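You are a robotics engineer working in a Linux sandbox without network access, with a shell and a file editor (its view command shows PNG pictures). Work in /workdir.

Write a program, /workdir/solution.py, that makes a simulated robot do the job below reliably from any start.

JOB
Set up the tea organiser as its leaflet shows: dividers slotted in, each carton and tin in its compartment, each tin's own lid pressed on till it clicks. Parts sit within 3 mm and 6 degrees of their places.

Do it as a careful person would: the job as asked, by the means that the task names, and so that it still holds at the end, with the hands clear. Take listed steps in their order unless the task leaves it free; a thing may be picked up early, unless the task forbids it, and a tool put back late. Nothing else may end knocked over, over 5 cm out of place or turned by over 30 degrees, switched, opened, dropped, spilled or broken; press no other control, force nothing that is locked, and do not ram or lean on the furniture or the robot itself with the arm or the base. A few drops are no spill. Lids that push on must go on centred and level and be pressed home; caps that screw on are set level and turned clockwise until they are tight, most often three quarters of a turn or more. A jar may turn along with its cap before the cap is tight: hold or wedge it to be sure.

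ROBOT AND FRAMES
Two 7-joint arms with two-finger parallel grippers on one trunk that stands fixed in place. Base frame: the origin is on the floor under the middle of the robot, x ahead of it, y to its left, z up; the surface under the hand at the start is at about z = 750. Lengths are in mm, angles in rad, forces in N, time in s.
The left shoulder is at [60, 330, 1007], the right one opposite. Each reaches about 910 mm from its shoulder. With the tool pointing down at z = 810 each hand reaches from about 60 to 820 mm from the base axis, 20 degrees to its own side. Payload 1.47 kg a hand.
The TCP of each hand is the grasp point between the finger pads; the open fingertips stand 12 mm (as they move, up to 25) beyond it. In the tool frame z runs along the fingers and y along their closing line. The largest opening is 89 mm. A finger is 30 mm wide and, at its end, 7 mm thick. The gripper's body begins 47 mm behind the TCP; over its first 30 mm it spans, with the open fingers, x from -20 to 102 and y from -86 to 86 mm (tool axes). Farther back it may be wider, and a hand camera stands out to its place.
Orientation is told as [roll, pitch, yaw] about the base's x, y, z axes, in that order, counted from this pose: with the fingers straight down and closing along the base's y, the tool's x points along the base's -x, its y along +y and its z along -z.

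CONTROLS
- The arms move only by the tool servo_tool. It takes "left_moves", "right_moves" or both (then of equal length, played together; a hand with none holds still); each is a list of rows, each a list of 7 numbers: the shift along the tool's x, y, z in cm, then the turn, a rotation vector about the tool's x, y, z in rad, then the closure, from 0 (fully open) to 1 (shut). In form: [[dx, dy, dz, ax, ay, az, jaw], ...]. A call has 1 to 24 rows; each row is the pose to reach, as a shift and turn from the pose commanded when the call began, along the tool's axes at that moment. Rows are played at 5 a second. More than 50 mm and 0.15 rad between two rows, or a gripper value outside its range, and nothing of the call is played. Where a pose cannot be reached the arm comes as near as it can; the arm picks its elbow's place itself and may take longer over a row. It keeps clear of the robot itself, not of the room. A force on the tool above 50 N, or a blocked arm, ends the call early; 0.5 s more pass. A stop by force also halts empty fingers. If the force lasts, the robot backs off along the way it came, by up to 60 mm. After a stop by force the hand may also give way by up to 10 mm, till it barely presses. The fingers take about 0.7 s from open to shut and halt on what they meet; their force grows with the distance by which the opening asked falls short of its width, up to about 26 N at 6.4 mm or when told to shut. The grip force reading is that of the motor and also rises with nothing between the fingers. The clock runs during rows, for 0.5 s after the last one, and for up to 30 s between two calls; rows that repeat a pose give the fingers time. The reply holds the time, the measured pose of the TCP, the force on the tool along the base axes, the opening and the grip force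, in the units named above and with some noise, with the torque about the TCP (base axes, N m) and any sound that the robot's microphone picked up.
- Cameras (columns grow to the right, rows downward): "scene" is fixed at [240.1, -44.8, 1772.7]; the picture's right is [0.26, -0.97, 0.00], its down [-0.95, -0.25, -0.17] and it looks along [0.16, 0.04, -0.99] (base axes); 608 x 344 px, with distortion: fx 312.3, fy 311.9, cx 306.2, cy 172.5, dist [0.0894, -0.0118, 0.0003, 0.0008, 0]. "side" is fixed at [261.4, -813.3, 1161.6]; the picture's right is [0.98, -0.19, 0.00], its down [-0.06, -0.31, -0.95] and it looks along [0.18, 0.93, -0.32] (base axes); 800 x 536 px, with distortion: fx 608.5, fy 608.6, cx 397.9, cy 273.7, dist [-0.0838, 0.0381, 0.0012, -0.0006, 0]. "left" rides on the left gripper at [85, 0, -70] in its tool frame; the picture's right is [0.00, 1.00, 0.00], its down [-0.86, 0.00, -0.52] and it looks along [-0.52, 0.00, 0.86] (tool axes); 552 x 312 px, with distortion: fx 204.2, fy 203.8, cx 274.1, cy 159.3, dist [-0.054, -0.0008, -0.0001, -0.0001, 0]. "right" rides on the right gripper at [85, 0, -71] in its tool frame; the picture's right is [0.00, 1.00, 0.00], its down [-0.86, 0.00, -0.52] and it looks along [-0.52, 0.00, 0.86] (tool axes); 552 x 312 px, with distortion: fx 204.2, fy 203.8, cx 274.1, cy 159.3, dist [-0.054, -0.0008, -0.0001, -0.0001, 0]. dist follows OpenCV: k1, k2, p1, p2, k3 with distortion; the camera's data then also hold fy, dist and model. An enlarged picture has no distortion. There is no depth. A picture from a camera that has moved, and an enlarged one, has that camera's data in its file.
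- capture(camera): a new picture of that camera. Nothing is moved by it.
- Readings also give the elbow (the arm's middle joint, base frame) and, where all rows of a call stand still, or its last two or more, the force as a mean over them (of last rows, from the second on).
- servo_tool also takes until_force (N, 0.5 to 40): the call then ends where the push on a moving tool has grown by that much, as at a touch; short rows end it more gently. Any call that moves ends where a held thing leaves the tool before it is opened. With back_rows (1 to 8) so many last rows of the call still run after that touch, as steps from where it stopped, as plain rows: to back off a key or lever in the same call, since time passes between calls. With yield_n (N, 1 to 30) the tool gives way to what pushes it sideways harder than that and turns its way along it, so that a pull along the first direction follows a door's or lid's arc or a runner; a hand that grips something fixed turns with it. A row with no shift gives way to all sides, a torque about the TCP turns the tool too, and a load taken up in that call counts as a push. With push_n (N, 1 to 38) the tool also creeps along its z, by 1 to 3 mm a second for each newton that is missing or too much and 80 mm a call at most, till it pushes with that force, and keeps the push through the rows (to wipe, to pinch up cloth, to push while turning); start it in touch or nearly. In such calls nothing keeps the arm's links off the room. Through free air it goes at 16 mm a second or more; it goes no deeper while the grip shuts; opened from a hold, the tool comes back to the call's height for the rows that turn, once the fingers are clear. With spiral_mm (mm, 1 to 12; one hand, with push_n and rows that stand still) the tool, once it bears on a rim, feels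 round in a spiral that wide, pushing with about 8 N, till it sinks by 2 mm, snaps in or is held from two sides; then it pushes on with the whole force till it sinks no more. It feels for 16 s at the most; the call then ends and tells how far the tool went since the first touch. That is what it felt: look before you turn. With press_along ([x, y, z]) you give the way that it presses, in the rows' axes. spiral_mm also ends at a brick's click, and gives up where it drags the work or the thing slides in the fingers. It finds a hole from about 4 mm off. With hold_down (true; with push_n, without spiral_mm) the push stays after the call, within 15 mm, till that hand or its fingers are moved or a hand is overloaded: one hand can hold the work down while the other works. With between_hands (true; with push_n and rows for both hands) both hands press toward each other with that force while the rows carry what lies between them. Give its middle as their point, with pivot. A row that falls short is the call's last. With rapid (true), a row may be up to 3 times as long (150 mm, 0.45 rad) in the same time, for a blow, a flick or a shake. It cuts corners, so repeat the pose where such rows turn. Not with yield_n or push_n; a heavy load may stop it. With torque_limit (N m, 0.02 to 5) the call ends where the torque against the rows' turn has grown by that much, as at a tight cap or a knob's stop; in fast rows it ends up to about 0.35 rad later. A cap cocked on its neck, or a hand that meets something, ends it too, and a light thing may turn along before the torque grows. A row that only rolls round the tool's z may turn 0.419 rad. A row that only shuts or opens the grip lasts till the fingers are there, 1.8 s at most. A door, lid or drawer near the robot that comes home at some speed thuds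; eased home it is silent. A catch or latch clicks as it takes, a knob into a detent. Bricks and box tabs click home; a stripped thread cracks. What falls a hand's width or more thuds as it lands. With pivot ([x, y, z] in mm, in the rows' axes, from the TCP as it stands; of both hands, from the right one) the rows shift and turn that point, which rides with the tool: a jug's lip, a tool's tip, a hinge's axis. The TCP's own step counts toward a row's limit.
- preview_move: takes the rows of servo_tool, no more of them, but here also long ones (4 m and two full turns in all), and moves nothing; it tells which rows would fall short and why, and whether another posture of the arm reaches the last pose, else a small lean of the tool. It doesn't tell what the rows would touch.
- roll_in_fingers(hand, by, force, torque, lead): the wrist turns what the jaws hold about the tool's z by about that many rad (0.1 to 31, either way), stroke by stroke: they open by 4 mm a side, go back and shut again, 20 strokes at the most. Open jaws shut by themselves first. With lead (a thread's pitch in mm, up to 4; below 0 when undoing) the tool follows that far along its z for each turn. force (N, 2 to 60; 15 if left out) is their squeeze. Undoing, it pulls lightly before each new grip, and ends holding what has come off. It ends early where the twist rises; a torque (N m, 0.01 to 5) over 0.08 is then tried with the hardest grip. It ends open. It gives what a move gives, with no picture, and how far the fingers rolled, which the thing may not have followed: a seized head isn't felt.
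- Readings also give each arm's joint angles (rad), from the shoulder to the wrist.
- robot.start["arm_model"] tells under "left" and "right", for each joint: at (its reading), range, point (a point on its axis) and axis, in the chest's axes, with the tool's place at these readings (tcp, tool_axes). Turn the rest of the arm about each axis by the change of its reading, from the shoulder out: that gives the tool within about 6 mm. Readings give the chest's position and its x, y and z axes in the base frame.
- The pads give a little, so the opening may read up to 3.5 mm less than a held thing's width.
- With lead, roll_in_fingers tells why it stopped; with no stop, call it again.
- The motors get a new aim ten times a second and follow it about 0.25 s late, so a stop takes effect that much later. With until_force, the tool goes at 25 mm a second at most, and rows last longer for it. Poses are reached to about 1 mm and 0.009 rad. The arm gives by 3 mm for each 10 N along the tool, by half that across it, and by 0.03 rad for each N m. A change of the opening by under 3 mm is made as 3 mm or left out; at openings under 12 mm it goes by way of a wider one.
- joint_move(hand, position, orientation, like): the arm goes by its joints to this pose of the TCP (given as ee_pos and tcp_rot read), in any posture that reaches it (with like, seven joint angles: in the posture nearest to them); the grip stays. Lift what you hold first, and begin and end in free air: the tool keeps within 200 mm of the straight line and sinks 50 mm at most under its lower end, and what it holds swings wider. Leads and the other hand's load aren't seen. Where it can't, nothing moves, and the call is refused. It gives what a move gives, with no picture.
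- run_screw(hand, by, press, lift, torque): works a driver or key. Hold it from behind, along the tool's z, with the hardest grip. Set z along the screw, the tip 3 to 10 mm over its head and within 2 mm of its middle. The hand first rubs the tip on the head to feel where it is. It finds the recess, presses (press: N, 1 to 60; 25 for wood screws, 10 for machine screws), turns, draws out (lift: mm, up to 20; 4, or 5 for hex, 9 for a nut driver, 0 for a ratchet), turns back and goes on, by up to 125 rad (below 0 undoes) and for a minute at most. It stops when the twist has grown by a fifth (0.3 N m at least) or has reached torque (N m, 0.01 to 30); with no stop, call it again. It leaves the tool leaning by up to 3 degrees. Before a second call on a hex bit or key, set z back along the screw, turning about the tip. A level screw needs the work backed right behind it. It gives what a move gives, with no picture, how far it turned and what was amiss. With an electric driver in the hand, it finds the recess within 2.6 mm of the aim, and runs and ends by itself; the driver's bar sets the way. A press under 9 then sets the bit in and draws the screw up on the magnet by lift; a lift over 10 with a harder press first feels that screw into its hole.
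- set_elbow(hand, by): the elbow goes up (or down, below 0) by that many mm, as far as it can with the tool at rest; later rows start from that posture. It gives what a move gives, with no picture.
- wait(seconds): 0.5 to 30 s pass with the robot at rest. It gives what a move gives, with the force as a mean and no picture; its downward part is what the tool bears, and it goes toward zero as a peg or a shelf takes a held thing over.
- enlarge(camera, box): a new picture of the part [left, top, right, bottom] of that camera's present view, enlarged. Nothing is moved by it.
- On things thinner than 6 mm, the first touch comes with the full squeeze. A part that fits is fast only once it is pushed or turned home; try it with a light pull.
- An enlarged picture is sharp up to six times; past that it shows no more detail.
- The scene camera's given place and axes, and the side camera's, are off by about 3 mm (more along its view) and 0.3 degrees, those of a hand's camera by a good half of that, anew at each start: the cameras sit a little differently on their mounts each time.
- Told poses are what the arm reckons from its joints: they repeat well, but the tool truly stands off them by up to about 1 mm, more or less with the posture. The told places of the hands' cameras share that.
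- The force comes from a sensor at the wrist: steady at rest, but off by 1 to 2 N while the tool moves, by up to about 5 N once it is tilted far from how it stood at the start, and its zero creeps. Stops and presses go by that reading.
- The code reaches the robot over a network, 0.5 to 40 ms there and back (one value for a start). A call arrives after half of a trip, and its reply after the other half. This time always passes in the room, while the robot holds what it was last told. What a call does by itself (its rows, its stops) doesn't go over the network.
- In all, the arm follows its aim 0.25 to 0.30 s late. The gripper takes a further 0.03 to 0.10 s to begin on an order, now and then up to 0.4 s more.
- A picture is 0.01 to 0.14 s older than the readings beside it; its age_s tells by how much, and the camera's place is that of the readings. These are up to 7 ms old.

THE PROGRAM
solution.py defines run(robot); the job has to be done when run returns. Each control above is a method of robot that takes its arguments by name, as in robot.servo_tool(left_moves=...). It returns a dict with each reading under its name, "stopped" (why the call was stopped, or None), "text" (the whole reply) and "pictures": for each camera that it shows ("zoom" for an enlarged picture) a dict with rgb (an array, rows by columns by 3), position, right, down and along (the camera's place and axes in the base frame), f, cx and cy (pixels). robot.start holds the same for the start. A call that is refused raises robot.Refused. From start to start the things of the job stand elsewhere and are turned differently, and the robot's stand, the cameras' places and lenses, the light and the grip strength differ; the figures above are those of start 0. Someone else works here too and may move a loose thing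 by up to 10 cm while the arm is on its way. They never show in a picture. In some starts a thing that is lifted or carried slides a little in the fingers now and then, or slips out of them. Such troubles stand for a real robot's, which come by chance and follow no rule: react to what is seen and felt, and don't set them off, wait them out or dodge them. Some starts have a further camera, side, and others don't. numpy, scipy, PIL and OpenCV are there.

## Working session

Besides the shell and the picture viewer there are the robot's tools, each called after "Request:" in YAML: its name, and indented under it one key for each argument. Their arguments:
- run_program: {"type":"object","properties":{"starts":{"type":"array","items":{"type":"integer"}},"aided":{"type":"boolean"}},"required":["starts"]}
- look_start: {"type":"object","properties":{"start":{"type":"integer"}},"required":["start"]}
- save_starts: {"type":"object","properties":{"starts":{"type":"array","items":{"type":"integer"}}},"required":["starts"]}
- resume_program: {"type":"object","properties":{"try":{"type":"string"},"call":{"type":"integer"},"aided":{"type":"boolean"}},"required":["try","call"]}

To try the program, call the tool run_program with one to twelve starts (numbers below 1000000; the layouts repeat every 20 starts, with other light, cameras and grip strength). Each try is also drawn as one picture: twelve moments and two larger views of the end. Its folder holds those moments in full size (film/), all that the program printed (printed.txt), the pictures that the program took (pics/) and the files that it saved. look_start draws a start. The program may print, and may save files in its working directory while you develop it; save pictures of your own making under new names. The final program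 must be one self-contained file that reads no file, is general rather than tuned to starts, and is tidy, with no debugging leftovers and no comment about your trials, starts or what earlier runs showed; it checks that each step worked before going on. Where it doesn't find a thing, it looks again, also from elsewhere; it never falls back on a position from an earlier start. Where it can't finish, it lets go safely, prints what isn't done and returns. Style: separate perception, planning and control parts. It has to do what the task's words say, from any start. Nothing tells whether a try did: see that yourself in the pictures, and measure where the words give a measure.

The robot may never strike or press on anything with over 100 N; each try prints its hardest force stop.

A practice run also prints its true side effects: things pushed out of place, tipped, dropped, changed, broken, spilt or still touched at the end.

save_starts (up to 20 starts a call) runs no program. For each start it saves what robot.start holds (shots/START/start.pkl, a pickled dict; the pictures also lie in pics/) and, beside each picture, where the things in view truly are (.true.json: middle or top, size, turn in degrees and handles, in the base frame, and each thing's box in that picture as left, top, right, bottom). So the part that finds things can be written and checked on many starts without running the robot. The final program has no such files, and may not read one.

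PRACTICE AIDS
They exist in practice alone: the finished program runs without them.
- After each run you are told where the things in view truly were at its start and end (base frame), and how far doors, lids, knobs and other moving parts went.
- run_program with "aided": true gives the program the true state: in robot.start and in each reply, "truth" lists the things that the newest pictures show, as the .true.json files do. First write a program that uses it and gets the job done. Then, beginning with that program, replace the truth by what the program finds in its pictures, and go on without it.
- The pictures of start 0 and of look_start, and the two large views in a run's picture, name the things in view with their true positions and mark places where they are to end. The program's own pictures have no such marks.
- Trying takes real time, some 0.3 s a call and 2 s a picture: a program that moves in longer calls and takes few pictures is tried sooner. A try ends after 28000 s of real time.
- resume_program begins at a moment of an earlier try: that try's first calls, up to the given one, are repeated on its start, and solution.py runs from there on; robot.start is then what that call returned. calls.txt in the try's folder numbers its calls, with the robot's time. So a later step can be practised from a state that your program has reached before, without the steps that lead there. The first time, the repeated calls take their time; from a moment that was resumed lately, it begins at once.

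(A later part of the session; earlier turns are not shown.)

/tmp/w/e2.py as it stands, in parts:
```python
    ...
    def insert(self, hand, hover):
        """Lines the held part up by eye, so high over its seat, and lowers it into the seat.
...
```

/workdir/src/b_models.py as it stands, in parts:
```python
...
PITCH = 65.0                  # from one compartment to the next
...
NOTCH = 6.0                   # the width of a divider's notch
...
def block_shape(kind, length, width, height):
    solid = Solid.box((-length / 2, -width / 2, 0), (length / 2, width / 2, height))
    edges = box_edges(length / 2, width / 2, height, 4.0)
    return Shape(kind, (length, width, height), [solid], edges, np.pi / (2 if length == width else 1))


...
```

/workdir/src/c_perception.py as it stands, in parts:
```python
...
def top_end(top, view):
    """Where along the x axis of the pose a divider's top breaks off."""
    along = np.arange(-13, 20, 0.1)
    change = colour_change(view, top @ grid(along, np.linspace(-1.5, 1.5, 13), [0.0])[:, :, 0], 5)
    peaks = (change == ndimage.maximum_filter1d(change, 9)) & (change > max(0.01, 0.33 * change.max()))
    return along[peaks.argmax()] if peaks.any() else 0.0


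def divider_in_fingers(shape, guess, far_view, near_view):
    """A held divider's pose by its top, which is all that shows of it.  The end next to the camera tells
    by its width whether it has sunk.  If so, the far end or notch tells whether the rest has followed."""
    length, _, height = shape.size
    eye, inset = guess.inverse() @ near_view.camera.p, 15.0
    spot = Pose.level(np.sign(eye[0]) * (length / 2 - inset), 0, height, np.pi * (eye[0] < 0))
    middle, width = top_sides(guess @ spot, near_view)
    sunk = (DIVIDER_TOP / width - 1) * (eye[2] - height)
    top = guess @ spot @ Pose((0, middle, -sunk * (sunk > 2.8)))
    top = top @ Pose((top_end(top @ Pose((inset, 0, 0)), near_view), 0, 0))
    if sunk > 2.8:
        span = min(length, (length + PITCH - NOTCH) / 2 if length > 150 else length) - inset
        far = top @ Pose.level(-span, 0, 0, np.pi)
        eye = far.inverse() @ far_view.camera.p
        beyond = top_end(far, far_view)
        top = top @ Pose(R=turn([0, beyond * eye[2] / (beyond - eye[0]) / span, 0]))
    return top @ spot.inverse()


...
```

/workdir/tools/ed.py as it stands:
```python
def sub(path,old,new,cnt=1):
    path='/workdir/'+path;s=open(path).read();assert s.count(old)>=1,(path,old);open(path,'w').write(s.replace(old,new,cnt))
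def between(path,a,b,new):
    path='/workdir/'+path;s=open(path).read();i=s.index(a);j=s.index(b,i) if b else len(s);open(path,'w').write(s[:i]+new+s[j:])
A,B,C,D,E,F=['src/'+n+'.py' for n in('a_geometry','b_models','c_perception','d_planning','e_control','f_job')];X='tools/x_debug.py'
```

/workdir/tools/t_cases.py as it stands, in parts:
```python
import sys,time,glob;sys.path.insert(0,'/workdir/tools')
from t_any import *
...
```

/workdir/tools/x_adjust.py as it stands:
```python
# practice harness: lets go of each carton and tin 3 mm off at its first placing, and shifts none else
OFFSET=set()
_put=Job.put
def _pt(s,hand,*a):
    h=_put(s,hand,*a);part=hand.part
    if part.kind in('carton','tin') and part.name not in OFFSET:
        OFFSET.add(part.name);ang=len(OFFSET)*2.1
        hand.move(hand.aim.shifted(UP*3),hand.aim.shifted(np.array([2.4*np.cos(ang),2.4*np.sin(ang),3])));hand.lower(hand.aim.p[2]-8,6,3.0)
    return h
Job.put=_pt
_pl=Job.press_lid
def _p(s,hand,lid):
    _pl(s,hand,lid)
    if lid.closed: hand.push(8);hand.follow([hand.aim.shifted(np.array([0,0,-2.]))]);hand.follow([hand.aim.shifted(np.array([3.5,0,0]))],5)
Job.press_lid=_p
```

```bash
cd /workdir && cat src/a_geometry.py src/b_models.py
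```

```text
"""Sets up the tea organiser as its leaflet shows.

Order of work: long divider, short dividers, cartons, tins, lids.  Lengths are in mm, angles in
rad, forces in N.  The file has these parts: geometry, models, perception, planning, control, job.
"""
from collections import Counter
from contextlib import suppress
from dataclasses import dataclass
from functools import cached_property
from itertools import product

import cv2
import numpy as np
from scipy import ndimage
from scipy.spatial import ConvexHull
from scipy.spatial.transform import Rotation
from scipy.stats import siegelslopes

# ======================================================================================
# Geometry
# ======================================================================================

UP = np.array([0.0, 0.0, 1.0])


def turn(rotvec):
    return Rotation.from_rotvec(rotvec).as_matrix()


def wrap(angle, period=2 * np.pi):
    return (angle + period / 2) % period - period / 2


class Pose:
    """A rigid frame: origin p and axes R (as columns)."""

    def __init__(self, p=(0, 0, 0), R=np.eye(3)):
        self.p, self.R = np.array(p, float), np.array(R, float)

    @staticmethod
    def level(x, y, z, yaw=0.0):
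        return Pose((x, y, z), turn(UP * yaw))

    def __matmul__(self, other):
        if isinstance(other, Pose):
            return Pose(self.p + self.R @ other.p, self.R @ other.R)
        return np.asarray(other, float) @ self.R.T + self.p

    def inverse(self):
        return Pose(-self.R.T @ self.p, self.R.T)

    def shifted(self, by):
        return Pose(self.p + by, self.R)

    def at_height(self, z):
        return Pose((*self.p[:2], z), self.R)

    def backed(self, distance):
        """Drawn back against its own z."""
        return self.shifted(-distance * self.R[:, 2])

    def levelled(self, z):
        return Pose.level(*self.p[:2], z, self.yaw)

    def nudged(self, twist):
        """Shifted and turned along its own axes."""
        return self @ Pose(twist[:3], turn(twist[3:]))

    def twist_to(self, other):
        step = self.inverse() @ other
        return np.r_[step.p, Rotation.from_matrix(step.R).as_rotvec()]

    @property
    def yaw(self):
        return np.arctan2(-self.R[0, 1], self.R[1, 1])

    @property
    def tilt(self):
        return np.arccos(min(1.0, abs(self.R[2, 2])))


class Solid:
    """A convex body, the meet of the half spaces normal . x < offset."""

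    def __init__(self, normals, offsets):
        self.normals, self.offsets = np.array(normals, float), np.array(offsets, float)

    @staticmethod
    def box(low, high):
        return Solid(np.vstack([np.eye(3), -np.eye(3)]), np.r_[high, np.negative(low)])

    @staticmethod
    def cylinder(radius, bottom, top):
        return Solid(np.vstack([circle(1, 0, 32), UP, -UP]), np.r_[[radius] * 32, top, -bottom])

    def placed(self, pose, margin=0.0):
        normals = self.normals @ pose.R.T
        return Solid(normals, self.offsets + normals @ pose.p + margin)

    def distance(self, points):
        return (points @ self.normals.T - self.offsets).max(axis=-1)

    def entry(self, eye, points):
        """Where the sight lines from the eye (0) to the points (1) enter the body; inf if they do not."""
        start = self.normals @ eye - self.offsets
        rate = points @ self.normals.T - self.offsets - start
        crossing = -start / np.where(rate == 0, 1e-9, rate)
        enter = np.where(rate < 0, crossing, 0).max(axis=-1)
        leave = np.where(rate >= 0, crossing, 1).min(axis=-1)
        return np.where(enter < leave, enter, np.inf)


def first_hit(solids, eye, points):
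    """Where the sight lines from the eye (0) to the points (1) meet the first solid; 1 if none."""
    nearest = np.ones(points.shape[:-1])
    for solid in solids:
        nearest = np.minimum(nearest, solid.entry(eye, points))
    return nearest


def unit(vectors):
    return vectors / (np.linalg.norm(vectors, axis=-1, keepdims=True) + 1e-9)


def axes_from(first, second):
    """Right-angled axes: one along the first vector, the next toward the second."""
    third = unit(np.cross(first, second))
    return np.column_stack([unit(first), np.cross(third, unit(first)), third])


def circle(radius, z, count):
    angles = np.arange(count) * 2 * np.pi / count
    return np.c_[radius * np.cos(angles), radius * np.sin(angles), np.full(count, z)]


def line_edge(a, b, spacing=5.0):
    """Samples of a straight edge, as rows of point and tangent, keeping off its two ends."""
    a, b = np.array(a, float), np.array(b, float)
    length = np.linalg.norm(b - a)
    count = max(1, int(length / spacing))
    points = a + np.outer((np.arange(count) + 0.5) / count, b - a)
    return np.c_[points, np.tile((b - a) / length, (count, 1))]


def loop_edge(corners, spacing=5.0):
    pairs = zip(corners, np.roll(corners, -1, axis=0))
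    return np.vstack([line_edge(a, b, spacing) for a, b in pairs])


def rectangle(half_x, half_y, z):
    return np.array([(half_x, half_y, z), (-half_x, half_y, z),
                     (-half_x, -half_y, z), (half_x, -half_y, z)], float)


def circle_edge(radius, z, count=48):
    return np.c_[circle(radius, z, count), np.cross(UP, circle(1, 0, count))]


def box_edges(half_x, half_y, height, spacing=5.0):
    foot, top = rectangle(half_x, half_y, 0), rectangle(half_x, half_y, height)
    uprights = [line_edge(a, b, spacing) for a, b in zip(foot, top)]
    return np.vstack([loop_edge(foot, spacing), loop_edge(top, spacing), *uprights])


def grid(*axes):
    return np.stack(np.meshgrid(*axes, indexing='ij'), axis=-1)
from a_geometry import *
# ======================================================================================
# Models: the kit, the leaflet's plan and the hand
# ======================================================================================

TABLE = 750.0
FLOOR, RIM = 6.0, 42.0        # heights of the organiser's floor and rim
PITCH = 65.0                  # from one compartment to the next
STAND_FLOOR, STAND_PITCH = 4.0, 35.0
DIVIDER_TOP = 4.82            # how wide a divider's top looks, between its rounded edges
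NOTCH = 6.0                   # the width of a divider's notch
LID_SEAT = 59.0               # height of a lid's lower edge on its tin
LEAFLET_SLOPE = 2.0           # the leaflet's board leans back at least so far: rise over run
LABEL_SPAN = 1.15             # a tin's label reaches so far to either side of the tin's front


@dataclass(eq=False)
class Shape:
    """A part's form.  Its origin is the middle of its underside, z is up, -y is its front."""
    kind: str
    size: tuple
    solids: list
    edges: np.ndarray
    symmetry: float           # the least turn that leaves the form as it was; 0 if it is round
    barrel: tuple = None      # radius, bottom and top of a round wall; what is above it is bare metal
    marks: np.ndarray = None  # rows of two points and a normal: unlike spots that tell up from down

    @property
    def middle(self):
        return UP * self.size[2] / 2

    def outline(self, eye):
        """The edges that a picture taken from the eye (in the part's frame) can show."""
        if self.barrel is None:
            return self.edges
        radius, bottom, top = self.barrel
        spread = np.arccos(radius / max(np.hypot(*eye[:2]), radius))
        sides = []
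        for angle in np.arctan2(eye[1], eye[0]) + np.array([-spread, spread]):
            x, y = radius * np.cos(angle), radius * np.sin(angle)
            sides.append(line_edge((x, y, bottom), (x, y, top), 3.0))
        return np.vstack([self.edges, *sides])

    @cached_property
    def points(self):
        """Points all over the part: on its edges, its tops and its outer walls."""
        spans = (np.linspace(-size / 2, size / 2, int(size / 5) + 2) for size in self.size[:2])
        spots, hull = grid(*spans, [0.0]).reshape(-1, 3), self.skin(6.0)[0]
        points = [self.edges[:, :3]]
        for solid in self.solids:
            top = spots + UP * solid.offsets[solid.normals[:, 2].argmax()]
            points += [top[solid.distance(top) < 0.1], hull[solid.distance(hull) < 1.5]]
        return np.vstack(points)

    def skin(self, spacing):
        """Points all over the part's hull, and their normals scaled by the area that each stands for."""
        size = np.array(self.size)
        counts = np.maximum(np.round(size / spacing), 1)
        points, normals = [], []
        for axis, side in product(range(3), (-1, 1)):
            spans = [(np.arange(count) + 0.5) / count - 0.5 for count in counts]
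            spans[axis] = [side / 2]
            face = grid(*spans).reshape(-1, 3) * size
            points.append(face)
            area = size.prod() / size[axis] / len(face)
            normals.append(np.tile(side * area * np.eye(3)[axis], (len(face), 1)))
        points, normals = np.vstack(points), np.vstack(normals)
        if not self.symmetry:
            outward = unit(points[:, :2])
            points[:, :2] = outward * abs(points[:, :2]).max(axis=1, keepdims=True)
            normals[:, :2] = outward * abs(normals[:, :2]).max(axis=1, keepdims=True)
        return points + self.middle, normals

    def corners(self, margin=0.0):
        length, width, height = self.size
        return np.vstack([rectangle(length / 2 + margin, width / 2 + margin, z) for z in (0, height)])


def marks_around(first, second, normal, count):
    """Marks given for the part's front, repeated at count places around it."""
    rows = np.stack(np.broadcast_arrays(first, second, normal), axis=-2).reshape(-1, 3, 3)
    return np.vstack([rows @ turn(UP * 2 * np.pi * k / count).T for k in range(count)])


def organiser_shape():
    outer, inner, half_groove, depth = np.array([103, 70.5]), np.array([95, 62.5]), 3.1, 3.7
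    solids = [Solid.box((*-outer, 0), (*outer, FLOOR))]
    edges = [box_edges(*outer, RIM)]
    for quarter in range(4):
        wall = Pose.level(0, 0, 0, quarter * np.pi / 2)
        face, half = np.roll(inner, quarter)
        solids.append(Solid.box((face, -half - 8, 0), (face + 8, half + 8, RIM)).placed(wall))
        grooves = [-PITCH / 2, PITCH / 2] if quarter % 2 else [0.0]
        stops = [-half, *(g + side * half_groove for g in grooves for side in (-1, 1)), half]
        lines = [((face, a, RIM), (face, b, RIM)) for a, b in zip(stops[::2], stops[1::2])]
        for y in stops[1:-1]:
            lines += [((face, y, RIM), (face + depth, y, RIM)), ((face, y, 18), (face, y, RIM))]
        edges += [line_edge(wall @ a, wall @ b) for a, b in lines]
    return Shape('organiser', (*2 * outer, RIM), solids, np.vstack(edges), np.pi)


def block_shape(kind, length, width, height):
    solid = Solid.box((-length / 2, -width / 2, 0), (length / 2, width / 2, height))
    edges = box_edges(length / 2, width / 2, height, 4.0)
    return Shape(kind, (length, width, height), [solid], edges, np.pi / (2 if length == width else 1))


def stand_shape():
    shape = block_shape('stand', 160.0, 96.0, 15.0)
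    stops = [-48.0, *(k * STAND_PITCH + side * 3.3 for k in (-1, 0, 1) for side in (-1, 1)), 48.0]
    shape.solids = [Solid.box((-80, -48, 0), (80, 48, STAND_FLOOR)),
                    *(Solid.box((-80, a, 0), (80, b, 15)) for a, b in zip(stops[::2], stops[1::2]))]
    return shape


def carton_shape(height):
    """The lettering near a carton's top tells its top from its bottom."""
    shape = block_shape('carton', 52.0, 52.0, height)
    letters = grid(np.arange(-20, 19, 1.5), [-26], np.array([0.81, 0.83, 0.85]) * height)
    shape.marks = marks_around(letters, letters + (1.8, 0, 0), (0, -1, 0), 4)
    return shape


def squeezed(shape, direction, width):
    """A carton as it is between fingers that close along the direction."""
    size = list(shape.size)
    size[int(np.argmax(np.abs(direction)))] = width
    return block_shape(shape.kind, *size)


def divider_shape(length, notches, notch_heights):
    shape = block_shape('divider', length, 5.0, 36.0)
    ends = [line_edge((x, -1.8, 36), (x, 1.8, 36), 0.7) for x in (-length / 2, length / 2)]
    shape.edges = np.vstack([shape.edges, *ends])
    gaps = grid(notches, [-2.5], notch_heights)
    shape.marks = marks_around(gaps, gaps + (8, 0, 0), (0, -1, 0), 2)
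    return shape


def tin_shape():
    solids = [Solid.cylinder(26.0, 0, 58.5), Solid.cylinder(24.8, 58.5, 65.0)]
    rings = ((26.0, 0), (26.0, 58.5), (24.85, 64.9), (23.9, 66.0), (22.3, 66.0))
    edges = np.vstack([circle_edge(*ring) for ring in rings])
    return Shape('tin', (52.0, 52.0, 66.0), solids, edges, 0.0, (26.0, 0, 58.5))


def lid_shape():
    edges = np.vstack([circle_edge(*ring) for ring in ((27.0, 0.3), (26.25, 9.4), (24.9, 11.2))])
    hollow = marks_around((0, -24.5, 3), (0, -15, 9.5), (0, 0.5, -0.85), 24)
    return Shape('lid', (55.0, 55.0, 11.0), [Solid.cylinder(26.2, 0, 9.6)], edges, 0.0, None, hollow)


@dataclass(eq=False)
class Part:
    name: str
    shape: Shape
    colour: str
    home: 'Part' = None       # the part that the leaflet puts it in or on
    place: Pose = None        # where, in that part's frame
    holder: 'Part' = None     # the part that it now sits in or on, if any
    pose: Pose = None         # where it was last seen, in the base frame; None while it is held
    doubted: bool = False     # whether it has to be looked for
    label_read: bool = False  # of a tin: whether its pose tells where its label faces
    closed: bool = False      # of a tin and its lid: whether they have clicked together

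    @property
    def kind(self):
        return self.shape.kind

    @property
    def loose_lid(self):
        return self.kind == 'lid' and not self.closed

    @property
    def upright(self):
        return self.pose.R[2, 2] > np.cos(0.07)

    def at_home(self, shift, angle):
        """Whether it is upright and within the shift and the angle of its place."""
        twist = (self.home.pose @ self.place).twist_to(self.pose)
        turned = wrap(twist[5], self.shape.symmetry) if self.shape.symmetry else twist[5] * self.label_read
        return self.upright and np.linalg.norm(twist[:3]) < shift and abs(turned) < angle

    @property
    def done(self):
        if self.kind == 'tin' and self.closed:
            return True
        finished = self.label_read if self.kind == 'tin' else not self.loose_lid
        return finished and not self.doubted and self.holder is self.home and self.at_home(2.0, 0.07)

    def solids(self, margin=0.0):
        return [solid.placed(self.pose, margin) for solid in self.shape.solids]


def leaflet_steps(organiser):
    """The leaflet's steps, each a list of parts.  The tins' row is the one by the name plate."""
    def cell(column, row, yaw=0.0):
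        return Pose.level(column * PITCH, row * PITCH / 2, FLOOR, yaw)

    long_shape = divider_shape(196.0, [-PITCH / 2, PITCH / 2], [24, 27, 30, 33])
    short_shape = divider_shape(131.0, [0], [3, 6, 9, 12])
    long = [Part('long divider', long_shape, 'pine', organiser, cell(0, 0))]
    short = [Part(f'{name} short divider', short_shape, 'pine', organiser, cell(column, 0, np.pi / 2))
             for name, column in (('left', -0.5), ('right', 0.5))]
    fillings = ('sweetener', 'yellow', 68.0, 1), ('sugar', 'white', 88.0, -1), ('stirrer', 'black', 112.0, 0)
    cartons = [Part(f'{name} carton', carton_shape(height), colour, organiser, cell(column, 1))
               for name, colour, height, column in fillings]
    tins = [Part(f'{colour} tin', tin_shape(), colour, organiser, cell(column, -1))
            for colour, column in (('green', 0), ('red', -1), ('blue', 1))]
    lids = [Part(f'{tin.colour} lid', lid_shape(), tin.colour, tin, Pose(UP * LID_SEAT)) for tin in tins]
    return [long, short, cartons, tins, lids]


FULL_OPENING = 89.0
POINTING_DOWN = np.diag([-1.0, 1.0, -1.0])


def tool_pose(x, y, z, yaw):
    """The tool pointing down.  At yaw 0 its camera is on the robot's side."""
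    return Pose((x, y, z), turn(UP * yaw) @ POINTING_DOWN)


def fingertip(opening):
    """How far the fingertips stand beyond the TCP: the fingers swing on 55 mm links."""
    return np.sqrt(55.0 ** 2 - (opening / 2 - 9.0) ** 2) - 29.5


def hand_boxes(opening, camera=True, fingers=True):
    """The hand's bulk as boxes (low and high corner) in the tool frame."""
    pad, tip = opening / 2, fingertip(opening)
    boxes = [((-21, -52, -83), (28, 52, -47)), ((-56, -52, -200), (38, 52, -82))]
    if camera:
        boxes += [((73, -16, -100), (111, 16, -65)), ((38, -8, -135), (75, 8, -85))]
    finger = [((-15.7, pad, tip - 40), (15.7, pad + 7, tip)),
              ((-8, pad, tip - 40), (8, pad + 13.5, tip - 9.5)),
              ((-14, pad - 4, -50), (14, pad + 17.5, tip - 39))]
    finger += [((-8, 0, -82), (8, pad + 25.5 + 8 * k, tip - 44 - 7.5 * k)) for k in range(4)]
    for (x0, y0, z0), (x1, y1, z1) in finger * fingers:
        boxes += [((x0, y0, z0), (x1, y1, z1)), ((x0, -y1, z0), (x1, -y0, z1))]
    return np.array(boxes, float)


def hand_points(opening):
    """Points all through the hand, in the tool frame."""
    blocks = [grid(*(np.linspace(low, high, int((high - low) / 9) + 2) for low, high in box.T))
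              for box in hand_boxes(opening)]
    return np.vstack([block.reshape(-1, 3) for block in blocks])
```

```bash
cd /workdir && cat > /tmp/e1.py <<'EOF'
import sys;sys.path.insert(0,'/workdir/tools')
from ed import *
sub(B,"NOTCH = 6.0                   # the width of a divider's notch\n","NOTCH = 7.0                   # how wide a divider's notch looks\n")
sub(B,"""tell up from down

    @property
    def middle""","""tell up from down
    top_run: float = None     # of a divider: from one end to where its top breaks off past the middle

    @property
    def middle""")
sub(B,"def divider_shape(length, notches, notch_heights):\n    shape = block_shape('divider', length, 5.0, 36.0)\n",
"def divider_shape(length, notches, notch_heights, top_run):\n    shape = block_shape('divider', length, 5.0, 36.0)\n    shape.top_run = top_run\n")
sub(B,"[24, 27, 30, 33])","[24, 27, 30, 33], (196 + PITCH - NOTCH) / 2)")
sub(B,"[3, 6, 9, 12])","[3, 6, 9, 12], 131.0)")
sub(C,"        span = min(length, (length + PITCH - NOTCH) / 2 if length > 150 else length) - inset\n","        span = shape.top_run - inset\n")
sub(C,"(change > max(0.01, 0.33 * change.max()))","(change > np.clip(0.5 * change.max(), 0.01, 0.015))")
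EOF
python3 /tmp/e1.py && time python3 tools/t_held.py
```

```text
022_start15 61 long  ex 2.4 ez -0.1 pitch 0.1 true 0.0 (0) s 0.97
023_start12 85 short ex 0.1 ez -0.7 pitch 3.3 true 3.1 (3) s 1.00
023_start12 89 short ex 0.0 ez -0.2 pitch 3.1 true 3.1 (3) s 1.00
023_start12 101 short ex -0.4 ez -0.1 pitch 4.1 true 3.1 (3) s 0.89
023_start12 105 short ex 0.0 ez -0.5 pitch 3.2 true 3.5 (3) s 0.82
023_start18 92 short ex -2.7 ez -3.5 pitch 1.2 true 0.0 (0) s 1.00
023_start18 119 short ex -2.4 ez -2.1 pitch 0.1 true 0.0 (0) s 1.00
023_start18 123 short ex -2.5 ez -2.1 pitch 0.1 true 0.0 (0) s 1.00
023_start9 59 long  ex 2.1 ez -1.4 pitch -0.1 true 0.3 (0) s 0.98
023_start9 134 short ex -1.3 ez -1.0 pitch 3.6 true 3.5 (3) s 1.00
023_start9 139 short ex -0.8 ez -0.7 pitch 2.9 true 3.1 (3) s 1.00
023_start9 148 short ex -1.5 ez -1.1 pitch 3.9 true 3.5 (3) s 1.00
023_start9 152 short ex -1.4 ez -1.1 pitch 3.5 true 3.5 (3) s 1.00
024_start0 93 long  ex 0.8 ez 3.0 pitch 0.1 true 1.2 (1) s 0.88
024_start0 97 long  ex 0.7 ez 2.7 pitch 0.1 true 1.2 (1) s 1.00
024_start0 110 long  ex 0.7 ez 2.5 pitch -0.3 true 1.2 (1) s 1.00
024_start0 114 long  ex 0.7 ez 2.9 pitch -0.3 true 1.2 (1) s 1.00
024_start0 249 short ex 0.6 ez 0.1 pitch 2.5 true 2.6 (3) s 1.00
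024_start0 253 short ex 0.4 ez -0.3 pitch 2.2 true 2.2 (2) s 1.00
024_start2 108 long  ex 2.5 ez -0.4 pitch -0.1 true 0.0 (0) s 0.85
024_start2 113 long  ex 2.6 ez -0.2 pitch -0.1 true 0.0 (0) s 0.91
024_start2 128 long  ex 3.6 ez -12.9 pitch -0.3 true 9.9 (10) s 0.64
024_start2 132 long  ex 3.9 ez -11.9 pitch -0.5 true 9.9 (10) s 0.65
027_start0 115 short ex 1.0 ez -0.5 pitch 2.5 true 2.6 (3) s 1.00
027_start0 120 short ex 0.3 ez 0.6 pitch 2.4 true 2.6 (3) s 1.00
027_start0 127 short ex 0.8 ez 0.3 pitch 2.9 true 3.1 (3) s 1.00
027_start0 132 short ex 1.1 ez 0.7 pitch 2.8 true 3.1 (3) s 1.00
027_start1 90 short ex -0.1 ez -0.9 pitch 2.3 true 1.7 (2) s 1.00
027_start1 94 short ex -0.2 ez -0.4 pitch 2.1 true 1.7 (2) s 1.00
028_start23 125 short ex -1.2 ez -2.0 pitch 1.6 true 0.4 (2) s 1.00
028_start23 129 short ex -0.7 ez -0.2 pitch 0.1 true 0.4 (2) s 1.00
028_start30 141 short ex -0.5 ez 1.1 pitch 0.7 true 2.2 (2) s 0.85
028_start30 146 short ex -0.0 ez 1.2 pitch 0.8 true 1.7 (2) s 1.00
028_start31 57 long  ex -0.7 ez -1.2 pitch 1.6 true 0.0 (0) s 1.00
030_start30 137 short ex -0.2 ez 2.5 pitch 0.4 true 0.9 (1) s 0.97
030_start30 141 short ex -0.4 ez 2.8 pitch 0.4 true 0.9 (1) s 0.83
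032_start38 91 short ex -0.7 ez -2.8 pitch 0.8 true 0.0 (1) s 1.00
033_start42 118 short ex 0.5 ez 1.2 pitch 2.8 true 3.1 (3) s 1.00
033_start42 122 short ex 0.1 ez 1.2 pitch 2.5 true 3.1 (3) s 1.00
033_start42 130 short ex -0.3 ez 1.6 pitch 2.9 true 3.9 (4) s 1.00
034_start12 156 short ex -0.5 ez 3.6 pitch -0.1 true 3.9 (4) s 1.00
034_start12 178 short ex -1.0 ez 3.1 pitch 0.2 true 4.4 (5) s 0.83
034_start12 183 short ex -0.3 ez 2.5 pitch 0.2 true 4.4 (5) s 0.97
034_start42 115 short ex 0.1 ez -0.4 pitch 2.0 true 2.2 (2) s 1.00
196 level n 108 mean [ 0.35 -0.13  0.01  0.1   0.    0.98] sd [0.67 0.46 0.19 0.14 0.   0.05] max [2.6 1.5 1.6]
131 level n 198 mean [-0.04 -0.07  0.03  0.11  0.    0.98] sd [0.59 0.52 0.16 0.19 0.   0.05] max [2.7 3.5 1.2]
real	0m8.275s
user	0m7.938s
sys	0m0.449s
```

```bash
cd /workdir && cat src/f_job.py
```

```text
from e_control import *
# ======================================================================================
# The job
# ======================================================================================

MOVES_PER_PART = 24
HOVER = {'divider': RIM - FLOOR + 3.0, 'carton': RIM - FLOOR + 10.0, 'tin': RIM - FLOOR + 10.0,
         'lid': TRANSIT - TABLE - FLOOR - LID_SEAT}       # how high over its seat a part is lined up


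def around(part, margin):
    return part.pose @ part.shape.corners(margin)


class Job:
    def __init__(self, robot):
        self.robot, self.scene = robot, Scene()
        self.hands = [Hand(robot, 'right'), Hand(robot, 'left')]
        self.arms = [hand.arm for hand in self.hands]
        self.plan = None          # by which the part in hand was taken
        self.failed = []          # the tool poses of grips that did not work
        self.moves, self.searches = Counter(), Counter()      # how many each part has taken

    def hand_of(self, arm):
        return self.hands[self.arms.index(arm)]

    def other(self, hand):
        return self.hands[1 - self.hands.index(hand)]

    def loaded_hand(self):
        return next((hand for hand in self.hands if hand.part), None)

    def hand_for(self, arm):
        """The hand of that arm, once the other one is out of its way."""
        hand = self.hand_of(arm)
        self.other(hand).park()
        return hand

    def hand_near(self, point):
        """The hand that holds a part, else the one that is best placed to look at the point."""
        def effort(hand):
            return np.linalg.norm(point - hand.arm.shoulder) + 150 * hand.parked - 1000 * bool(hand.part)

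        return self.hand_for(min(self.hands, key=effort).arm)

    # ---- The first look at the table ----------------------------------------------------

    def overview(self):
        """Views of the whole table, by camera: from the scene's, and from two places for each hand."""
        for hand in self.hands:
            hand.park()
        whole = View(self.robot.start['pictures']['scene'])
        box = frame_around(whole, whole.project(grid((210, 760), (-360, 330), [TABLE + 30]).reshape(-1, 3)))
        views = {None: [View(self.robot.enlarge(camera='scene', box=box)['pictures']['zoom'])]}
        for hand in self.hands:
            side, views[hand] = hand.arm.side, []
            self.hand_for(hand.arm)
            for x, y, yaw in ((470, 270, -np.pi / 2), (275, 110, 0.0)):
                hand.travel(tool_pose(x, y * side, 1060, yaw * side))
                views[hand].append(hand.look())
        for hand, taken in views.items():
            for view in taken:
                view.table_tone = view.measure_table_tone()
            if hand:
                hand.table_tone = taken[-1].table_tone
        return views

    def calibrate(self, hand):
        """Looks at the organiser from its four sides, which corrects the camera's mounting."""
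        organiser = self.scene.organiser
        self.hand_for(hand.arm)
        yaws = organiser.pose.yaw + np.arange(4) * np.pi / 2
        poses = [hand.arm.nearest_pose(tool_pose(*organiser.pose.p[:2], TABLE + 175, yaw) @ (40, 0, 0), yaw)
                 for yaw in yaws]
        views = []
        for pose in sorted(poses, key=hand.arm.spin, reverse=hand.arm.spin(hand.aim) > 0):
            hand.travel(pose)
            hand.move(pose)
            views.append(hand.look(around(organiser, 4)))
        correction, fit = calibrate(organiser.shape, organiser.pose, views, ())
        if fit.support < 0.8:
            raise Setback('the organiser is not where it was seen')
        hand.correction, organiser.pose = correction, fit.pose.levelled(TABLE)
        return views

    def hunt(self, part, views):
        """Searches the views for a part, and adds views from all over the table till it shows."""
        lookouts = [(arm, np.array([x, y * arm.side, TABLE]))
                    for x, y in ((640, 150), (380, 260)) for arm in self.arms]
        while not self.scene.find(part, views):
            if not lookouts:
                raise Setback(f'the {part.name} was not found')
            arm, point = lookouts.pop(0)
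            views += self.look_around(self.hand_for(arm), point)

    def confirm(self, part, views):
        """Searches on till a look from close by bears out where the part was found."""
        for _ in range(3):
            close_views = self.look_around(self.hand_near(part.pose.p), part.pose.p)
            if self.scene.sight(part, close_views):
                return
            views += close_views
            self.hunt(part, views)
        raise Setback(f'the {part.name} was not found')

    def survey(self):
        """Finds all parts and whatever else stands on the table."""
        scene = self.scene
        for part in scene.parts:
            part.pose = None
        taken = self.overview()
        views = sum(taken.values(), [])
        scene.find_table(views)
        self.hunt(scene.organiser, views)
        close_views = []
        for hand in self.hands[::-1]:
            close_views += self.calibrate(hand)
            for view in taken[hand]:
                view.camera = view.told.nudged(hand.correction)
        align(taken[None][0], scene.organiser)
        standing = scene.of_kind('stand', 'lid', 'tin', 'carton')
        for part in sorted(standing, key=lambda part: part.colour == 'white'):
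            self.hunt(part, views)
            if part.colour == 'white':            # so is much else, such as cups and leaflets
                self.confirm(part, views)
        scene.find_dividers(views)
        if not scene.find_front(views + close_views):
            raise Setback('the name plate was not found')
        scene.map_clutter(views)

    # ---- Keeping track of the parts -----------------------------------------------------

    @staticmethod
    def look_around(hand, point, half_width=150, turned=0.0):
        """Views of the table around the point, from three sides."""
        frame = point * (1, 1, 0) + grid(*[(-half_width, half_width)] * 2, [TABLE + 30]).reshape(-1, 3)
        if not hand.part:
            hand.rise(HIGH)
            hand.set_opening(FULL_OPENING)
        views = []
        for spin in np.array([2.1, 0.0, -2.1]) * np.sign(hand.arm.spin(hand.aim) or 1):
            hand.travel(hand.arm.lookout(point, spin + turned))
            views.append(hand.look(frame))
        return views

    def look_for(self, part):
        """Finds a part that has been moved or has fallen near its last place, each time from other sides.
        If it is not there, views of the whole table tell where to look next."""
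        scene, point = self.scene, part.pose @ part.shape.middle
        turned = (0.0, 0.6, -0.6)[self.searches[part] % 3]
        self.searches[part] += 1
        views, area = self.look_around(self.hand_near(point), point, 150, turned), point[:2] + [[-130], [130]]
        if not scene.refind(part, views, area):
            scene.refind(part, views + sum(self.overview().values(), []), WORK_AREA, least_support=0.0)
            raise Setback('it was not found')
        part.doubted = False
        scene.recheck(scene.known(part, scene.organiser), views, area)

    def watch(self, hand, part):
        """Takes a close look at a part, which has to be about where it is expected."""
        expected, view = around(part, 0), hand.look(around(part, 10))
        if not self.scene.sight(part, [view]) or np.linalg.norm(around(part, 0) - expected, axis=1).max() > 6:
            part.doubted = True
            raise Setback('it is not where it was seen')
        return view

    def read_tin(self, hand, tin):
        """Looks at the tin's wall from one side after another till an end of its label shows."""
        views = []
        while not tin.label_read:
            views.append(self.watch(hand, tin))
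            yaw, certain = read_label(tin.pose, views, self.scene.solids(tin))
            tin.pose, tin.label_read = Pose.level(*tin.pose.p, yaw), certain or len(views) > 4
            if not tin.label_read:
                rays = [(view.camera.p - tin.pose.p)[:2] for view in views]
                sides = [hand.arm.nearest_pose(tin.pose.p, yaw + np.pi / 2 + end)
                         for end in (-LABEL_SPAN, LABEL_SPAN)]
                hand.travel(min(sides, key=lambda pose: max(pose.R[:2, 0] @ ray for ray in rays)))

    def inspect(self, parts):
        """Looks at the organiser from all round, and at those of the parts that others do not hide."""
        organiser = self.scene.organiser
        views = self.look_around(self.hand_near(organiser.pose.p), organiser.pose.p, 110)
        if not self.scene.sight(organiser, views):
            self.look_for(organiser)
        filled = any(part.kind == 'carton' for part in parts)
        for part in parts:
            hidden = {'divider': filled, 'tin': part.closed}.get(part.kind, False)
            if not hidden:
                part.doubted = not self.scene.sight(part, views)

    # ---- Taking an upright part to its place --------------------------------------------

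    def reach_for(self, part, plan, start):
        """Brings the plan's hand high over the start of its way to the part."""
        hand = self.hand_for(plan.arm)
        hand.travel(start)
        if not hand.near(start.at_height(hand.pose.p[2]), 10.0):
            self.failed.append(part.pose @ plan.grip)
            raise Setback(f'the {hand.name} hand does not get there')
        return hand

    def take(self, hand, part, plan):
        try:
            hand.grasp(part, part.pose, plan)
        except Setback:
            part.doubted = True
            self.failed.append(part.pose @ plan.grip)
            raise
        self.plan, part.pose, part.holder = plan, None, None
        for each in self.hands:
            each.clicked = False
        if part.kind == 'divider' and not hand.lift_free():
            self.let_go(hand)
            raise Setback('it is stuck')

    def heard_click(self):
        """Whether something has clicked since a part was last taken."""
        return any(hand.clicked for hand in self.hands)

    def let_go(self, hand):
        """Opens the hand and lifts it clear.  Where its part has come to rest has yet to be seen."""
        part = hand.part
        part.pose, part.doubted = hand.release(self.plan.width), True
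        hand.rise(hand.safe_height(hand.aim))

    @staticmethod
    def measure_load(hand):
        """Finds the held part in the fingers."""
        shape, held = hand.part.shape, hand.pose @ hand.load
        if shape.kind == 'divider':
            ends = grid((-100, -15), (-8, 8), (5, 9)), grid((60, 100), (-12, 12), (5, 9))
            frames = [hand.pose @ end.reshape(-1, 3) for end in ends]
        else:
            frames = [held @ shape.corners(8)]
        if shape.kind == 'carton':
            shape = squeezed(shape, hand.load.R[1], hand.width)
        fit = locate_held(shape, held, hand.pose, [hand.look(frame, at_load=True) for frame in frames])
        if fit.support > 0.5:
            hand.load = hand.pose.inverse() @ fit.pose

    def seat_pose(self, hand):
        """The pose of the tool with its part in the seat."""
        return hand.part.home.pose @ self.plan.seat @ hand.load.inverse()

    def sighted_seat_pose(self, hand):
        """The same, after a new look at the part's home."""
        home = hand.part.home
        if not self.scene.sight(home, [hand.look(around(home, 5))]):
            self.look_for(home)
            raise Setback(f'the {home.name} is not where it was seen')
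        return self.seat_pose(hand)

    def bring_over(self, hand):
        """Carries the held part to just over its home, and sees how it lies in the fingers by then."""
        above = UP * HOVER[hand.part.kind]
        hand.carry(self.seat_pose(hand).shifted(above), self.scene)
        self.measure_load(hand)
        goal = self.sighted_seat_pose(hand).shifted(above)
        if hand.pose.p[2] > goal.p[2] + 8:
            hand.steer(lambda: hand.pose.twist_to(goal.at_height(hand.pose.p[2])), 1.0)
            if hand.lower(goal.p[2]):
                raise Setback('it met something on the way down')
            self.measure_load(hand)

    def put(self, hand, nearly_there=False):
        """Lines the held part up by eye and lowers it into its seat.  Returns how high it stays.
        A lid stops just short, or it might click before it is home."""
        part, above = hand.part, UP * (10 if nearly_there else HOVER[hand.part.kind])
        if not nearly_there:
            self.bring_over(hand)
        hand.steer(lambda: hand.pose.twist_to(self.sighted_seat_pose(hand).shifted(above)),
                   {'divider': 0.25, 'lid': 0.45}.get(part.kind, 0.7), part.shape.size[0] / 2)
        seated = self.seat_pose(hand).p[2]
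        if part.kind == 'divider':
            hand.sink(seated)
        elif not hand.lower(seated + 10, 10 if part.loose_lid else None):
            hand.lower(seated + (1.5 if part.loose_lid else -8), 6, 3.0)
        height = hand.pose.p[2] - seated
        if (height > 8 and hand.lift_free()) if part.kind == 'divider' else height > 4:
            raise Setback('it does not go in')
        return height

    @staticmethod
    def point_at(hand, part, room):
        """Brings the shut fingers down to the middle of the part's top, from at least so high over it.
        Returns the tool's height at which they touch the part if it is in its seat."""
        top = part.pose.p[2] + part.shape.size[2] + fingertip(0)
        hand.rise(top + room)
        hand.set_opening(0)
        hand.move(tool_pose(*part.pose.p[:2], hand.aim.p[2], hand.aim.yaw))
        hand.lower(top + 1.5, 10, 3.0)
        return top

    def press_lid(self, hand, lid):
        """Presses on the lid, harder each time, till it has clicked."""
        self.point_at(hand, lid, 12)
        for force in (26, 33, 40):
            hand.push(force)
            if self.heard_click():
                self.scene.close(lid)
                return

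    def press_divider(self, hand, divider, height):
        """Presses down a divider that was let go so high over its seat, and feels whether it is home."""
        top = self.point_at(hand, divider, height + 12)
        hand.push(15)
        if hand.pose.p[2] > top + 2:
            divider.holder = None
            raise Setback('it sticks in its grooves')

    def move_to_seat(self, hand, part, plan):
        """Picks the part up and leaves it in its seat.  If it is nearly there, it is not lifted out."""
        inside = part.holder is self.scene.organiser
        hand.set_opening(plan.opening)
        hand.lower((part.pose @ plan.grip).p[2] + GRIP_DEPTH[part.kind] + 10)
        self.watch(hand, part)
        self.take(hand, part, plan)
        try:
            height = self.put(hand, inside and hand.near(self.seat_pose(hand), 20))
        except Setback:
            if not hand.holding or (part.loose_lid and not part.home.done):
                raise
            height = self.put(hand)
        hand.release(plan.width)
        part.pose, part.holder, part.doubted = part.home.pose @ plan.seat, part.home, True
        if part.kind == 'divider' and height > 2:
            self.press_divider(hand, part, height)

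    def bring_home(self, part, plan):
        hand = self.reach_for(part, plan, part.pose @ plan.grip)
        if part.kind == 'tin' and not part.label_read:
            return self.read_tin(hand, part)
        self.watch(hand, part)
        if not (part.loose_lid and part.holder is part.home and self.heard_click()):
            self.move_to_seat(hand, part, plan)
        if part.loose_lid:
            self.press_lid(hand, part)
        hand.rise(HIGH)
        part.doubted = not self.scene.sight(part, [hand.look(around(part, 8))])

    # ---- Standing up a part that has fallen ---------------------------------------------

    def rescue(self, part):
        """Takes a part however it lies."""
        plan = plan_rescue(self.scene, part, self.arms, self.failed)
        part.doubted = True
        if plan is None:
            raise Setback('the fingers cannot get at it')
        start = (part.pose @ plan.grip).backed(45)
        hand = self.reach_for(part, plan, start)
        hand.set_opening(plan.opening)
        if hand.lower(start.p[2]):
            self.failed.append(part.pose @ plan.grip)
            raise Setback('the hand met something on the way down')
        self.take(hand, part, plan)

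    def hand_over(self, giver, taker):
        """Passes the held part to the other hand, which grips it from the part's top."""
        plan, offers = plan_handover(giver.part.shape, self.plan, taker.arm)
        giver.rise(giver.safe_height(giver.aim))
        taker.set_opening(plan.opening)
        for offer in offers:
            waiting = {giver: (offer @ self.plan.grip).backed(90), taker: (offer @ plan.grip).backed(90)}
            if all(hand.swing_to(pose) for hand, pose in waiting.items()):
                break
        else:
            raise Setback('the hands cannot meet')
        try:
            giver.move(offer @ self.plan.grip)
            taker.move((offer @ plan.grip).backed(40))
            taker.grasp(giver.part, giver.pose @ giver.load, plan)
            giver.release(self.plan.width, APPROACH_GAP)
            self.plan = plan
        finally:
            empty = taker if giver.part else giver
            empty.move(waiting[empty])

    def set_down(self, hand):
        """Puts the held part on a free spot of the table, upright if the grip allows."""
        goal = plan_set_down(self.scene, hand.part, self.plan, hand.pose)
        if goal is None:
            raise Setback('there is no room to set it down')
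        hand.carry(goal, self.scene)
        if not hand.lower(goal.p[2] + 12):
            hand.lower(goal.p[2] - 6, 8, 5.0)
        self.let_go(hand)

    def put_aside(self, hand):
        """Sets the held part down, by way of the other hand if only that can stand it up.
        A carton would not bear the squeeze of two hands: it is laid down for a better grip."""
        if hand.part.kind != 'carton' and not stands_up(self.plan.grip, self.plan.width):
            with suppress(Setback):
                self.hand_over(hand, self.other(hand))
            hand = self.hand_for(self.plan.arm)
            hand.travel(hand.arm.pose_at(MEETING, hand.arm.spin(hand.aim)))
        self.set_down(hand)

    # ---- The order of work --------------------------------------------------------------

    def next_move(self, part):
        """Does what the part needs next."""
        hand = self.loaded_hand()
        if hand and not hand.holding:
            self.let_go(hand)
        elif hand:
            self.put_aside(hand)
        elif part.doubted:
            self.look_for(part)
        elif part.upright and (plan := plan_move(self.scene, part, self.arms, self.failed)):
            self.bring_home(part, plan)
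        else:
            self.rescue(part)

    def finish(self, parts):
        """Works on the parts in their order till all are done."""
        trouble = 'it does not stay in its place'
        while not all(part.done for part in parts):
            part = next(part for part in parts if not part.done)
            self.moves[part] += 1
            if self.moves[part] > MOVES_PER_PART:
                raise Setback(f'{part.name}: {trouble}')
            try:
                self.next_move(part)
            except Setback as setback:
                trouble = setback

    def work(self):
        try:
            self.survey()
        except Setback:
            self.survey()
        parts = []
        for step in self.scene.steps:
            parts += step
            while not all(part.done for part in parts):
                self.finish(parts)
                self.inspect(parts)

    def stand_back(self):
        """Puts down whatever is still held, and takes the hands out of the way."""
        for hand in sorted(self.hands, key=lambda hand: hand.part is None):
            with suppress(Setback):
                if hand.holding:
                    self.set_down(hand)
            with suppress(Setback):
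                if hand.holding:
                    hand.lower(TABLE)
            with suppress(Setback):
                if hand.part:
                    self.let_go(hand)
                hand.park()


def run(robot):
    job = Job(robot)
    try:
        job.work()
    except Setback as setback:
        left = [part.name for step in job.scene.steps for part in step if not part.done]
        print(f'Stopped ({setback}). Not done: {", ".join(left) or "the last check"}.')
    job.stand_back()
```

```bash
cd /workdir && cat src/e_control.py && python3 tools/build.py tools/x_debug.py tools/x_adjust.py && cp -r src /tmp/src_v8
```

```text
from d_planning import *
# ======================================================================================
# Control
# ======================================================================================

ROWS_PER_SECOND, MAX_ROWS = 5, 24
ROW_UNITS = np.array([0.1, 0.1, 0.1, 1, 1, 1])            # rows tell shifts in cm
EMPTY_PACE, LOADED_PACE = (210.0, 0.7), (75.0, 0.45)      # mm/s and rad/s


class Setback(Exception):
    """A move did not work as planned."""


class Hand:
    """One arm with its gripper and camera."""

    def __init__(self, robot, name):
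        self.robot, self.name = robot, name
        self.arm = Arm(1 if name == 'left' else -1)
        self.clicked = False                       # whether a click was heard while it moved
        self.read(robot.start)
        self.aim = self.pose                       # the commanded pose, which the rows count from
        self.opening = FULL_OPENING
        self.part, self.load = None, None          # the part that it took, and its pose in the tool frame
        self.least_width = 0.0                     # any less between the fingers, and the part is gone
        self.parked = False
        self.correction = np.zeros(6)
        self.table_tone = None
        self.start_view = View(robot.start['pictures'][name])
        self.mount = self.pose.inverse() @ self.start_view.told

    # ---- Sensing ------------------------------------------------------------------------

    def read(self, reply):
        def value(key):
            return np.array(reply[f'{self.name}_{key}'], float)

        axes = Rotation.from_euler('xyz', value('tcp_rot')).as_matrix() @ POINTING_DOWN
        self.pose, self.width = Pose(value('ee_pos'), axes), float(value('grip_width'))
        self.wrench = np.r_[value('contact_force'), value('moment')]
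        self.clicked |= 'snap' in reply.get('text', '')

    def feel(self):
        """The force and the torque on the tool at rest, as a mean."""
        readings = []
        for _ in range(3):
            self.read(self.robot.wait(seconds=0.5))
            readings.append(self.wrench)
        self.check_load()
        return np.mean(readings, axis=0)

    @property
    def holding(self):
        return self.part is not None and self.width > self.least_width

    def check_load(self):
        if self.part and not self.holding:
            raise Setback('it slipped out of the fingers')

    def near(self, pose, tolerance=2.0):
        return np.abs(pose.twist_to(self.pose) * [1, 1, 1, 100, 100, 100]).max() < tolerance

    def bulk(self):
        """Points all through the hand and over what it holds, in the tool frame."""
        points = hand_points(self.width)
        return np.vstack([points, self.load @ self.part.shape.points]) if self.part else points

    def look(self, points=None, at_load=False):
        """A picture from the hand's camera; with points, enlarged around them."""
        if points is None:
            picture = self.robot.capture(camera=self.name)['pictures'][self.name]
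        else:
            box = frame_around(self.start_view, self.start_view.project(points, self.pose @ self.mount))
            picture = self.robot.enlarge(camera=self.name, box=box)['pictures']['zoom']
        boxes = hand_boxes(self.width, camera=False, fingers=not (at_load and self.part.kind == 'divider'))
        blockers = [Solid.box(*box).placed(self.pose, 1.0) for box in boxes]
        if self.part and not at_load:
            blockers += [solid.placed(self.pose @ self.load, 0.7) for solid in self.part.shape.solids]
        return View(picture, self.pose @ self.mount, self.correction, blockers, self.table_tone)

    # ---- Moving through free air --------------------------------------------------------

    def follow(self, poses, speed=None, **options):
        """Goes straight from pose to pose, as far as it reaches.  Returns whether a force stopped it."""
        pace = LOADED_PACE if self.part else EMPTY_PACE
        waypoints, last = [], self.aim
        for pose in poses:
            twist = last.twist_to(pose)
            seconds = max(np.linalg.norm(twist[:3]) / (speed or pace[0]), np.linalg.norm(twist[3:]) / pace[1])
            count = int(seconds * ROWS_PER_SECOND) + 1
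            waypoints += [last.nudged(twist * k / count) for k in range(1, count + 1)]
            last = pose
        closure = float(np.clip(1 - self.opening / FULL_OPENING, 0, 1))
        self.parked = False
        while waypoints:
            batch, waypoints = waypoints[:MAX_ROWS], waypoints[MAX_ROWS:]
            rows = [[*map(float, self.aim.twist_to(pose) * ROW_UNITS), closure] for pose in batch]
            try:
                reply = self.robot.servo_tool(**{f'{self.name}_moves': rows}, **options)
            except self.robot.Refused as refusal:
                raise Setback(f'the {self.name} arm refused a move') from refusal
            self.read(reply)
            short = reply['stopped'] or 'out of reach' in reply['text']
            self.aim = self.pose if short else batch[-1]
            if 'left the tool' in (reply['stopped'] or ''):
                self.least_width = np.inf
            self.check_load()
            if short:
                return bool(reply['stopped'])
        return False

    def move(self, *poses):
        if self.follow([*poses, poses[-1]]):
            raise Setback(f'the {self.name} arm met something')

    def rise(self, height):
        if self.aim.p[2] < height - 1:
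            self.move(self.aim.at_height(height))

    def swing_to(self, pose):
        """Goes to the pose by the joints.  Returns whether there was a way."""
        angles = Rotation.from_matrix(pose.R @ POINTING_DOWN).as_euler('xyz')
        try:
            self.read(self.robot.joint_move(hand=self.name, position=pose.p.tolist(),
                                            orientation=angles.tolist(), like=self.arm.posture(pose)))
        except self.robot.Refused:
            return False
        self.aim, self.parked = pose if self.near(pose) else self.pose, False
        self.check_load()
        return True

    def safe_height(self, pose):
        """The height from which the hand may go by the joints, when it is turned like the pose."""
        return HIGH + max(0.0, -(self.bulk() @ pose.R[2]).min() - 26)

    def travel(self, goal):
        """Goes over everything on the table to the pose, or to a safe height above it."""
        self.rise(self.safe_height(self.aim))
        goal = goal.at_height(max(goal.p[2], self.safe_height(goal)))
        if not self.swing_to(goal):
            self.move(*self.arm.route(self.aim, goal, self.safe_height))

    def carry(self, goal, scene):
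        """Takes the load to above the pose, no higher than what stands under its way calls for."""
        route = self.arm.route(self.aim, goal, carrying_height(scene, self.bulk()))
        self.move(route[0], *route)
        if not self.near(route[-1]):
            self.travel(route[-1])
            self.move(route[-1])
        if not self.near(route[-1], 10.0):
            raise Setback(f'the {self.name} hand does not get there')

    def park(self):
        if not self.parked:
            self.travel(self.arm.pose_at(self.arm.rest, self.arm.spin(self.aim)))
        self.parked = True

    def steer(self, misfit, tolerance, lever=60.0):
        """Corrects the pose till misfit(), a twist, leaves all within lever of the TCP within tolerance.
        The arm ignores small steps, so each correction backs off first in what is to change."""
        tries = np.zeros(2)
        while True:
            error = misfit()
            turned = (abs(error[3:]) - (0.012, 0.012, 0)).max()
            off = np.array([abs(error[:3] * (1, 1, 0.3)).max(), lever * turned])
            needed = off >= tolerance * (1 + tries / 12)
            if not needed.any():
                return
            if tries.max() >= 10:
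                raise Setback(f'the {self.name} hand does not come to its aim')
            gains = needed * np.where(off > 1.0, 1.0, np.maximum(1 / (tries + 1.5), 0.35))
            tries += needed
            goal = self.aim.nudged(error * np.repeat(gains, 3))
            self.move(goal.nudged(np.array([0, 0, -5.0 * needed[0], 0, 0, 0.04 * needed[1]])), goal)

    # ---- Moving into touch --------------------------------------------------------------

    def lower(self, height, speed=None, force=4.0):
        """Goes straight down to the height, or till it touches.  Returns whether it touched."""
        return self.follow([self.aim.at_height(height)], speed, until_force=force)

    def sink(self, height):
        """Goes slowly down to about the height, past light touches that give way.
        Where the load binds, the tool turns about the load's middle the way that the torque drives it."""
        free, pivot = self.feel(), Pose(self.load @ self.part.shape.middle)
        for _ in range(8):
            before = self.pose.p[2]
            self.lower(height - 2.0, 7)
            if self.pose.p[2] < height + 2.0:
                return
            torque = (self.feel() - free)[3:] @ self.pose.R[:, 1]
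            if abs(torque) > 0.07:
                self.move(self.aim @ pivot @ Pose(R=turn([0, 0.02 * np.sign(torque), 0])) @ pivot.inverse())
            elif self.pose.p[2] > before - 0.7:
                return

    def lift_free(self):
        """Lifts the load a little, and sets it back if more comes up with it.  Returns whether it is free."""
        start, before = self.aim, self.feel()
        self.move(start.shifted(8 * UP))
        free = (before - self.feel())[2] < 1.5
        if not free:
            self.move(start)
        return free

    def push(self, force):
        """Presses down with the force and lets up again.  Under load the arm springs away from its
        shoulder, which would drag the work along, so it aims toward the shoulder by as much."""
        outward = turn(UP * self.arm.bearing(self.aim.p))[:, 0]
        self.follow([self.aim.shifted(-30 * (UP + 0.3 * outward))], 12, until_force=force)

    # ---- Gripping -----------------------------------------------------------------------

    def set_opening(self, opening):
        self.opening = float(np.clip(opening, 0, FULL_OPENING))
        self.follow([self.aim] * 2)

    def grasp(self, part, pose, plan):
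        """Comes along the tool's axis at the part, which is at the pose, and closes on it."""
        goal, start = pose @ plan.grip, self.aim
        self.steer(lambda: self.pose.twist_to(goal) * (1, 1, 0, 1, 1, 1), 0.6)
        left = self.pose.twist_to(goal)[2]
        touched = self.follow([self.aim.backed(-left)], until_force=4.0)
        if self.pose.twist_to(goal)[2] > 3.0:
            self.move(start)
            raise Setback('the fingers did not get to it')
        if touched:
            self.move(self.aim.backed(0.8))
        load = self.pose.inverse() @ pose
        self.set_opening(0)
        if not -3.5 < self.width - plan.width < 2.5 or self.width < 1.0:
            self.set_opening(plan.opening)
            self.move(start)
            raise Setback('the fingers did not close on it')
        self.part, self.load, self.least_width = part, load, self.width / 2

    def release(self, width, gap=RELEASE_GAP):
        """Opens the fingers by the gap beyond the width.  Returns where the part then should be."""
        pose = self.pose @ self.load
        self.part, self.load = None, None
        self.set_opening(max(width + 2 * gap, 14))
        return pose
```

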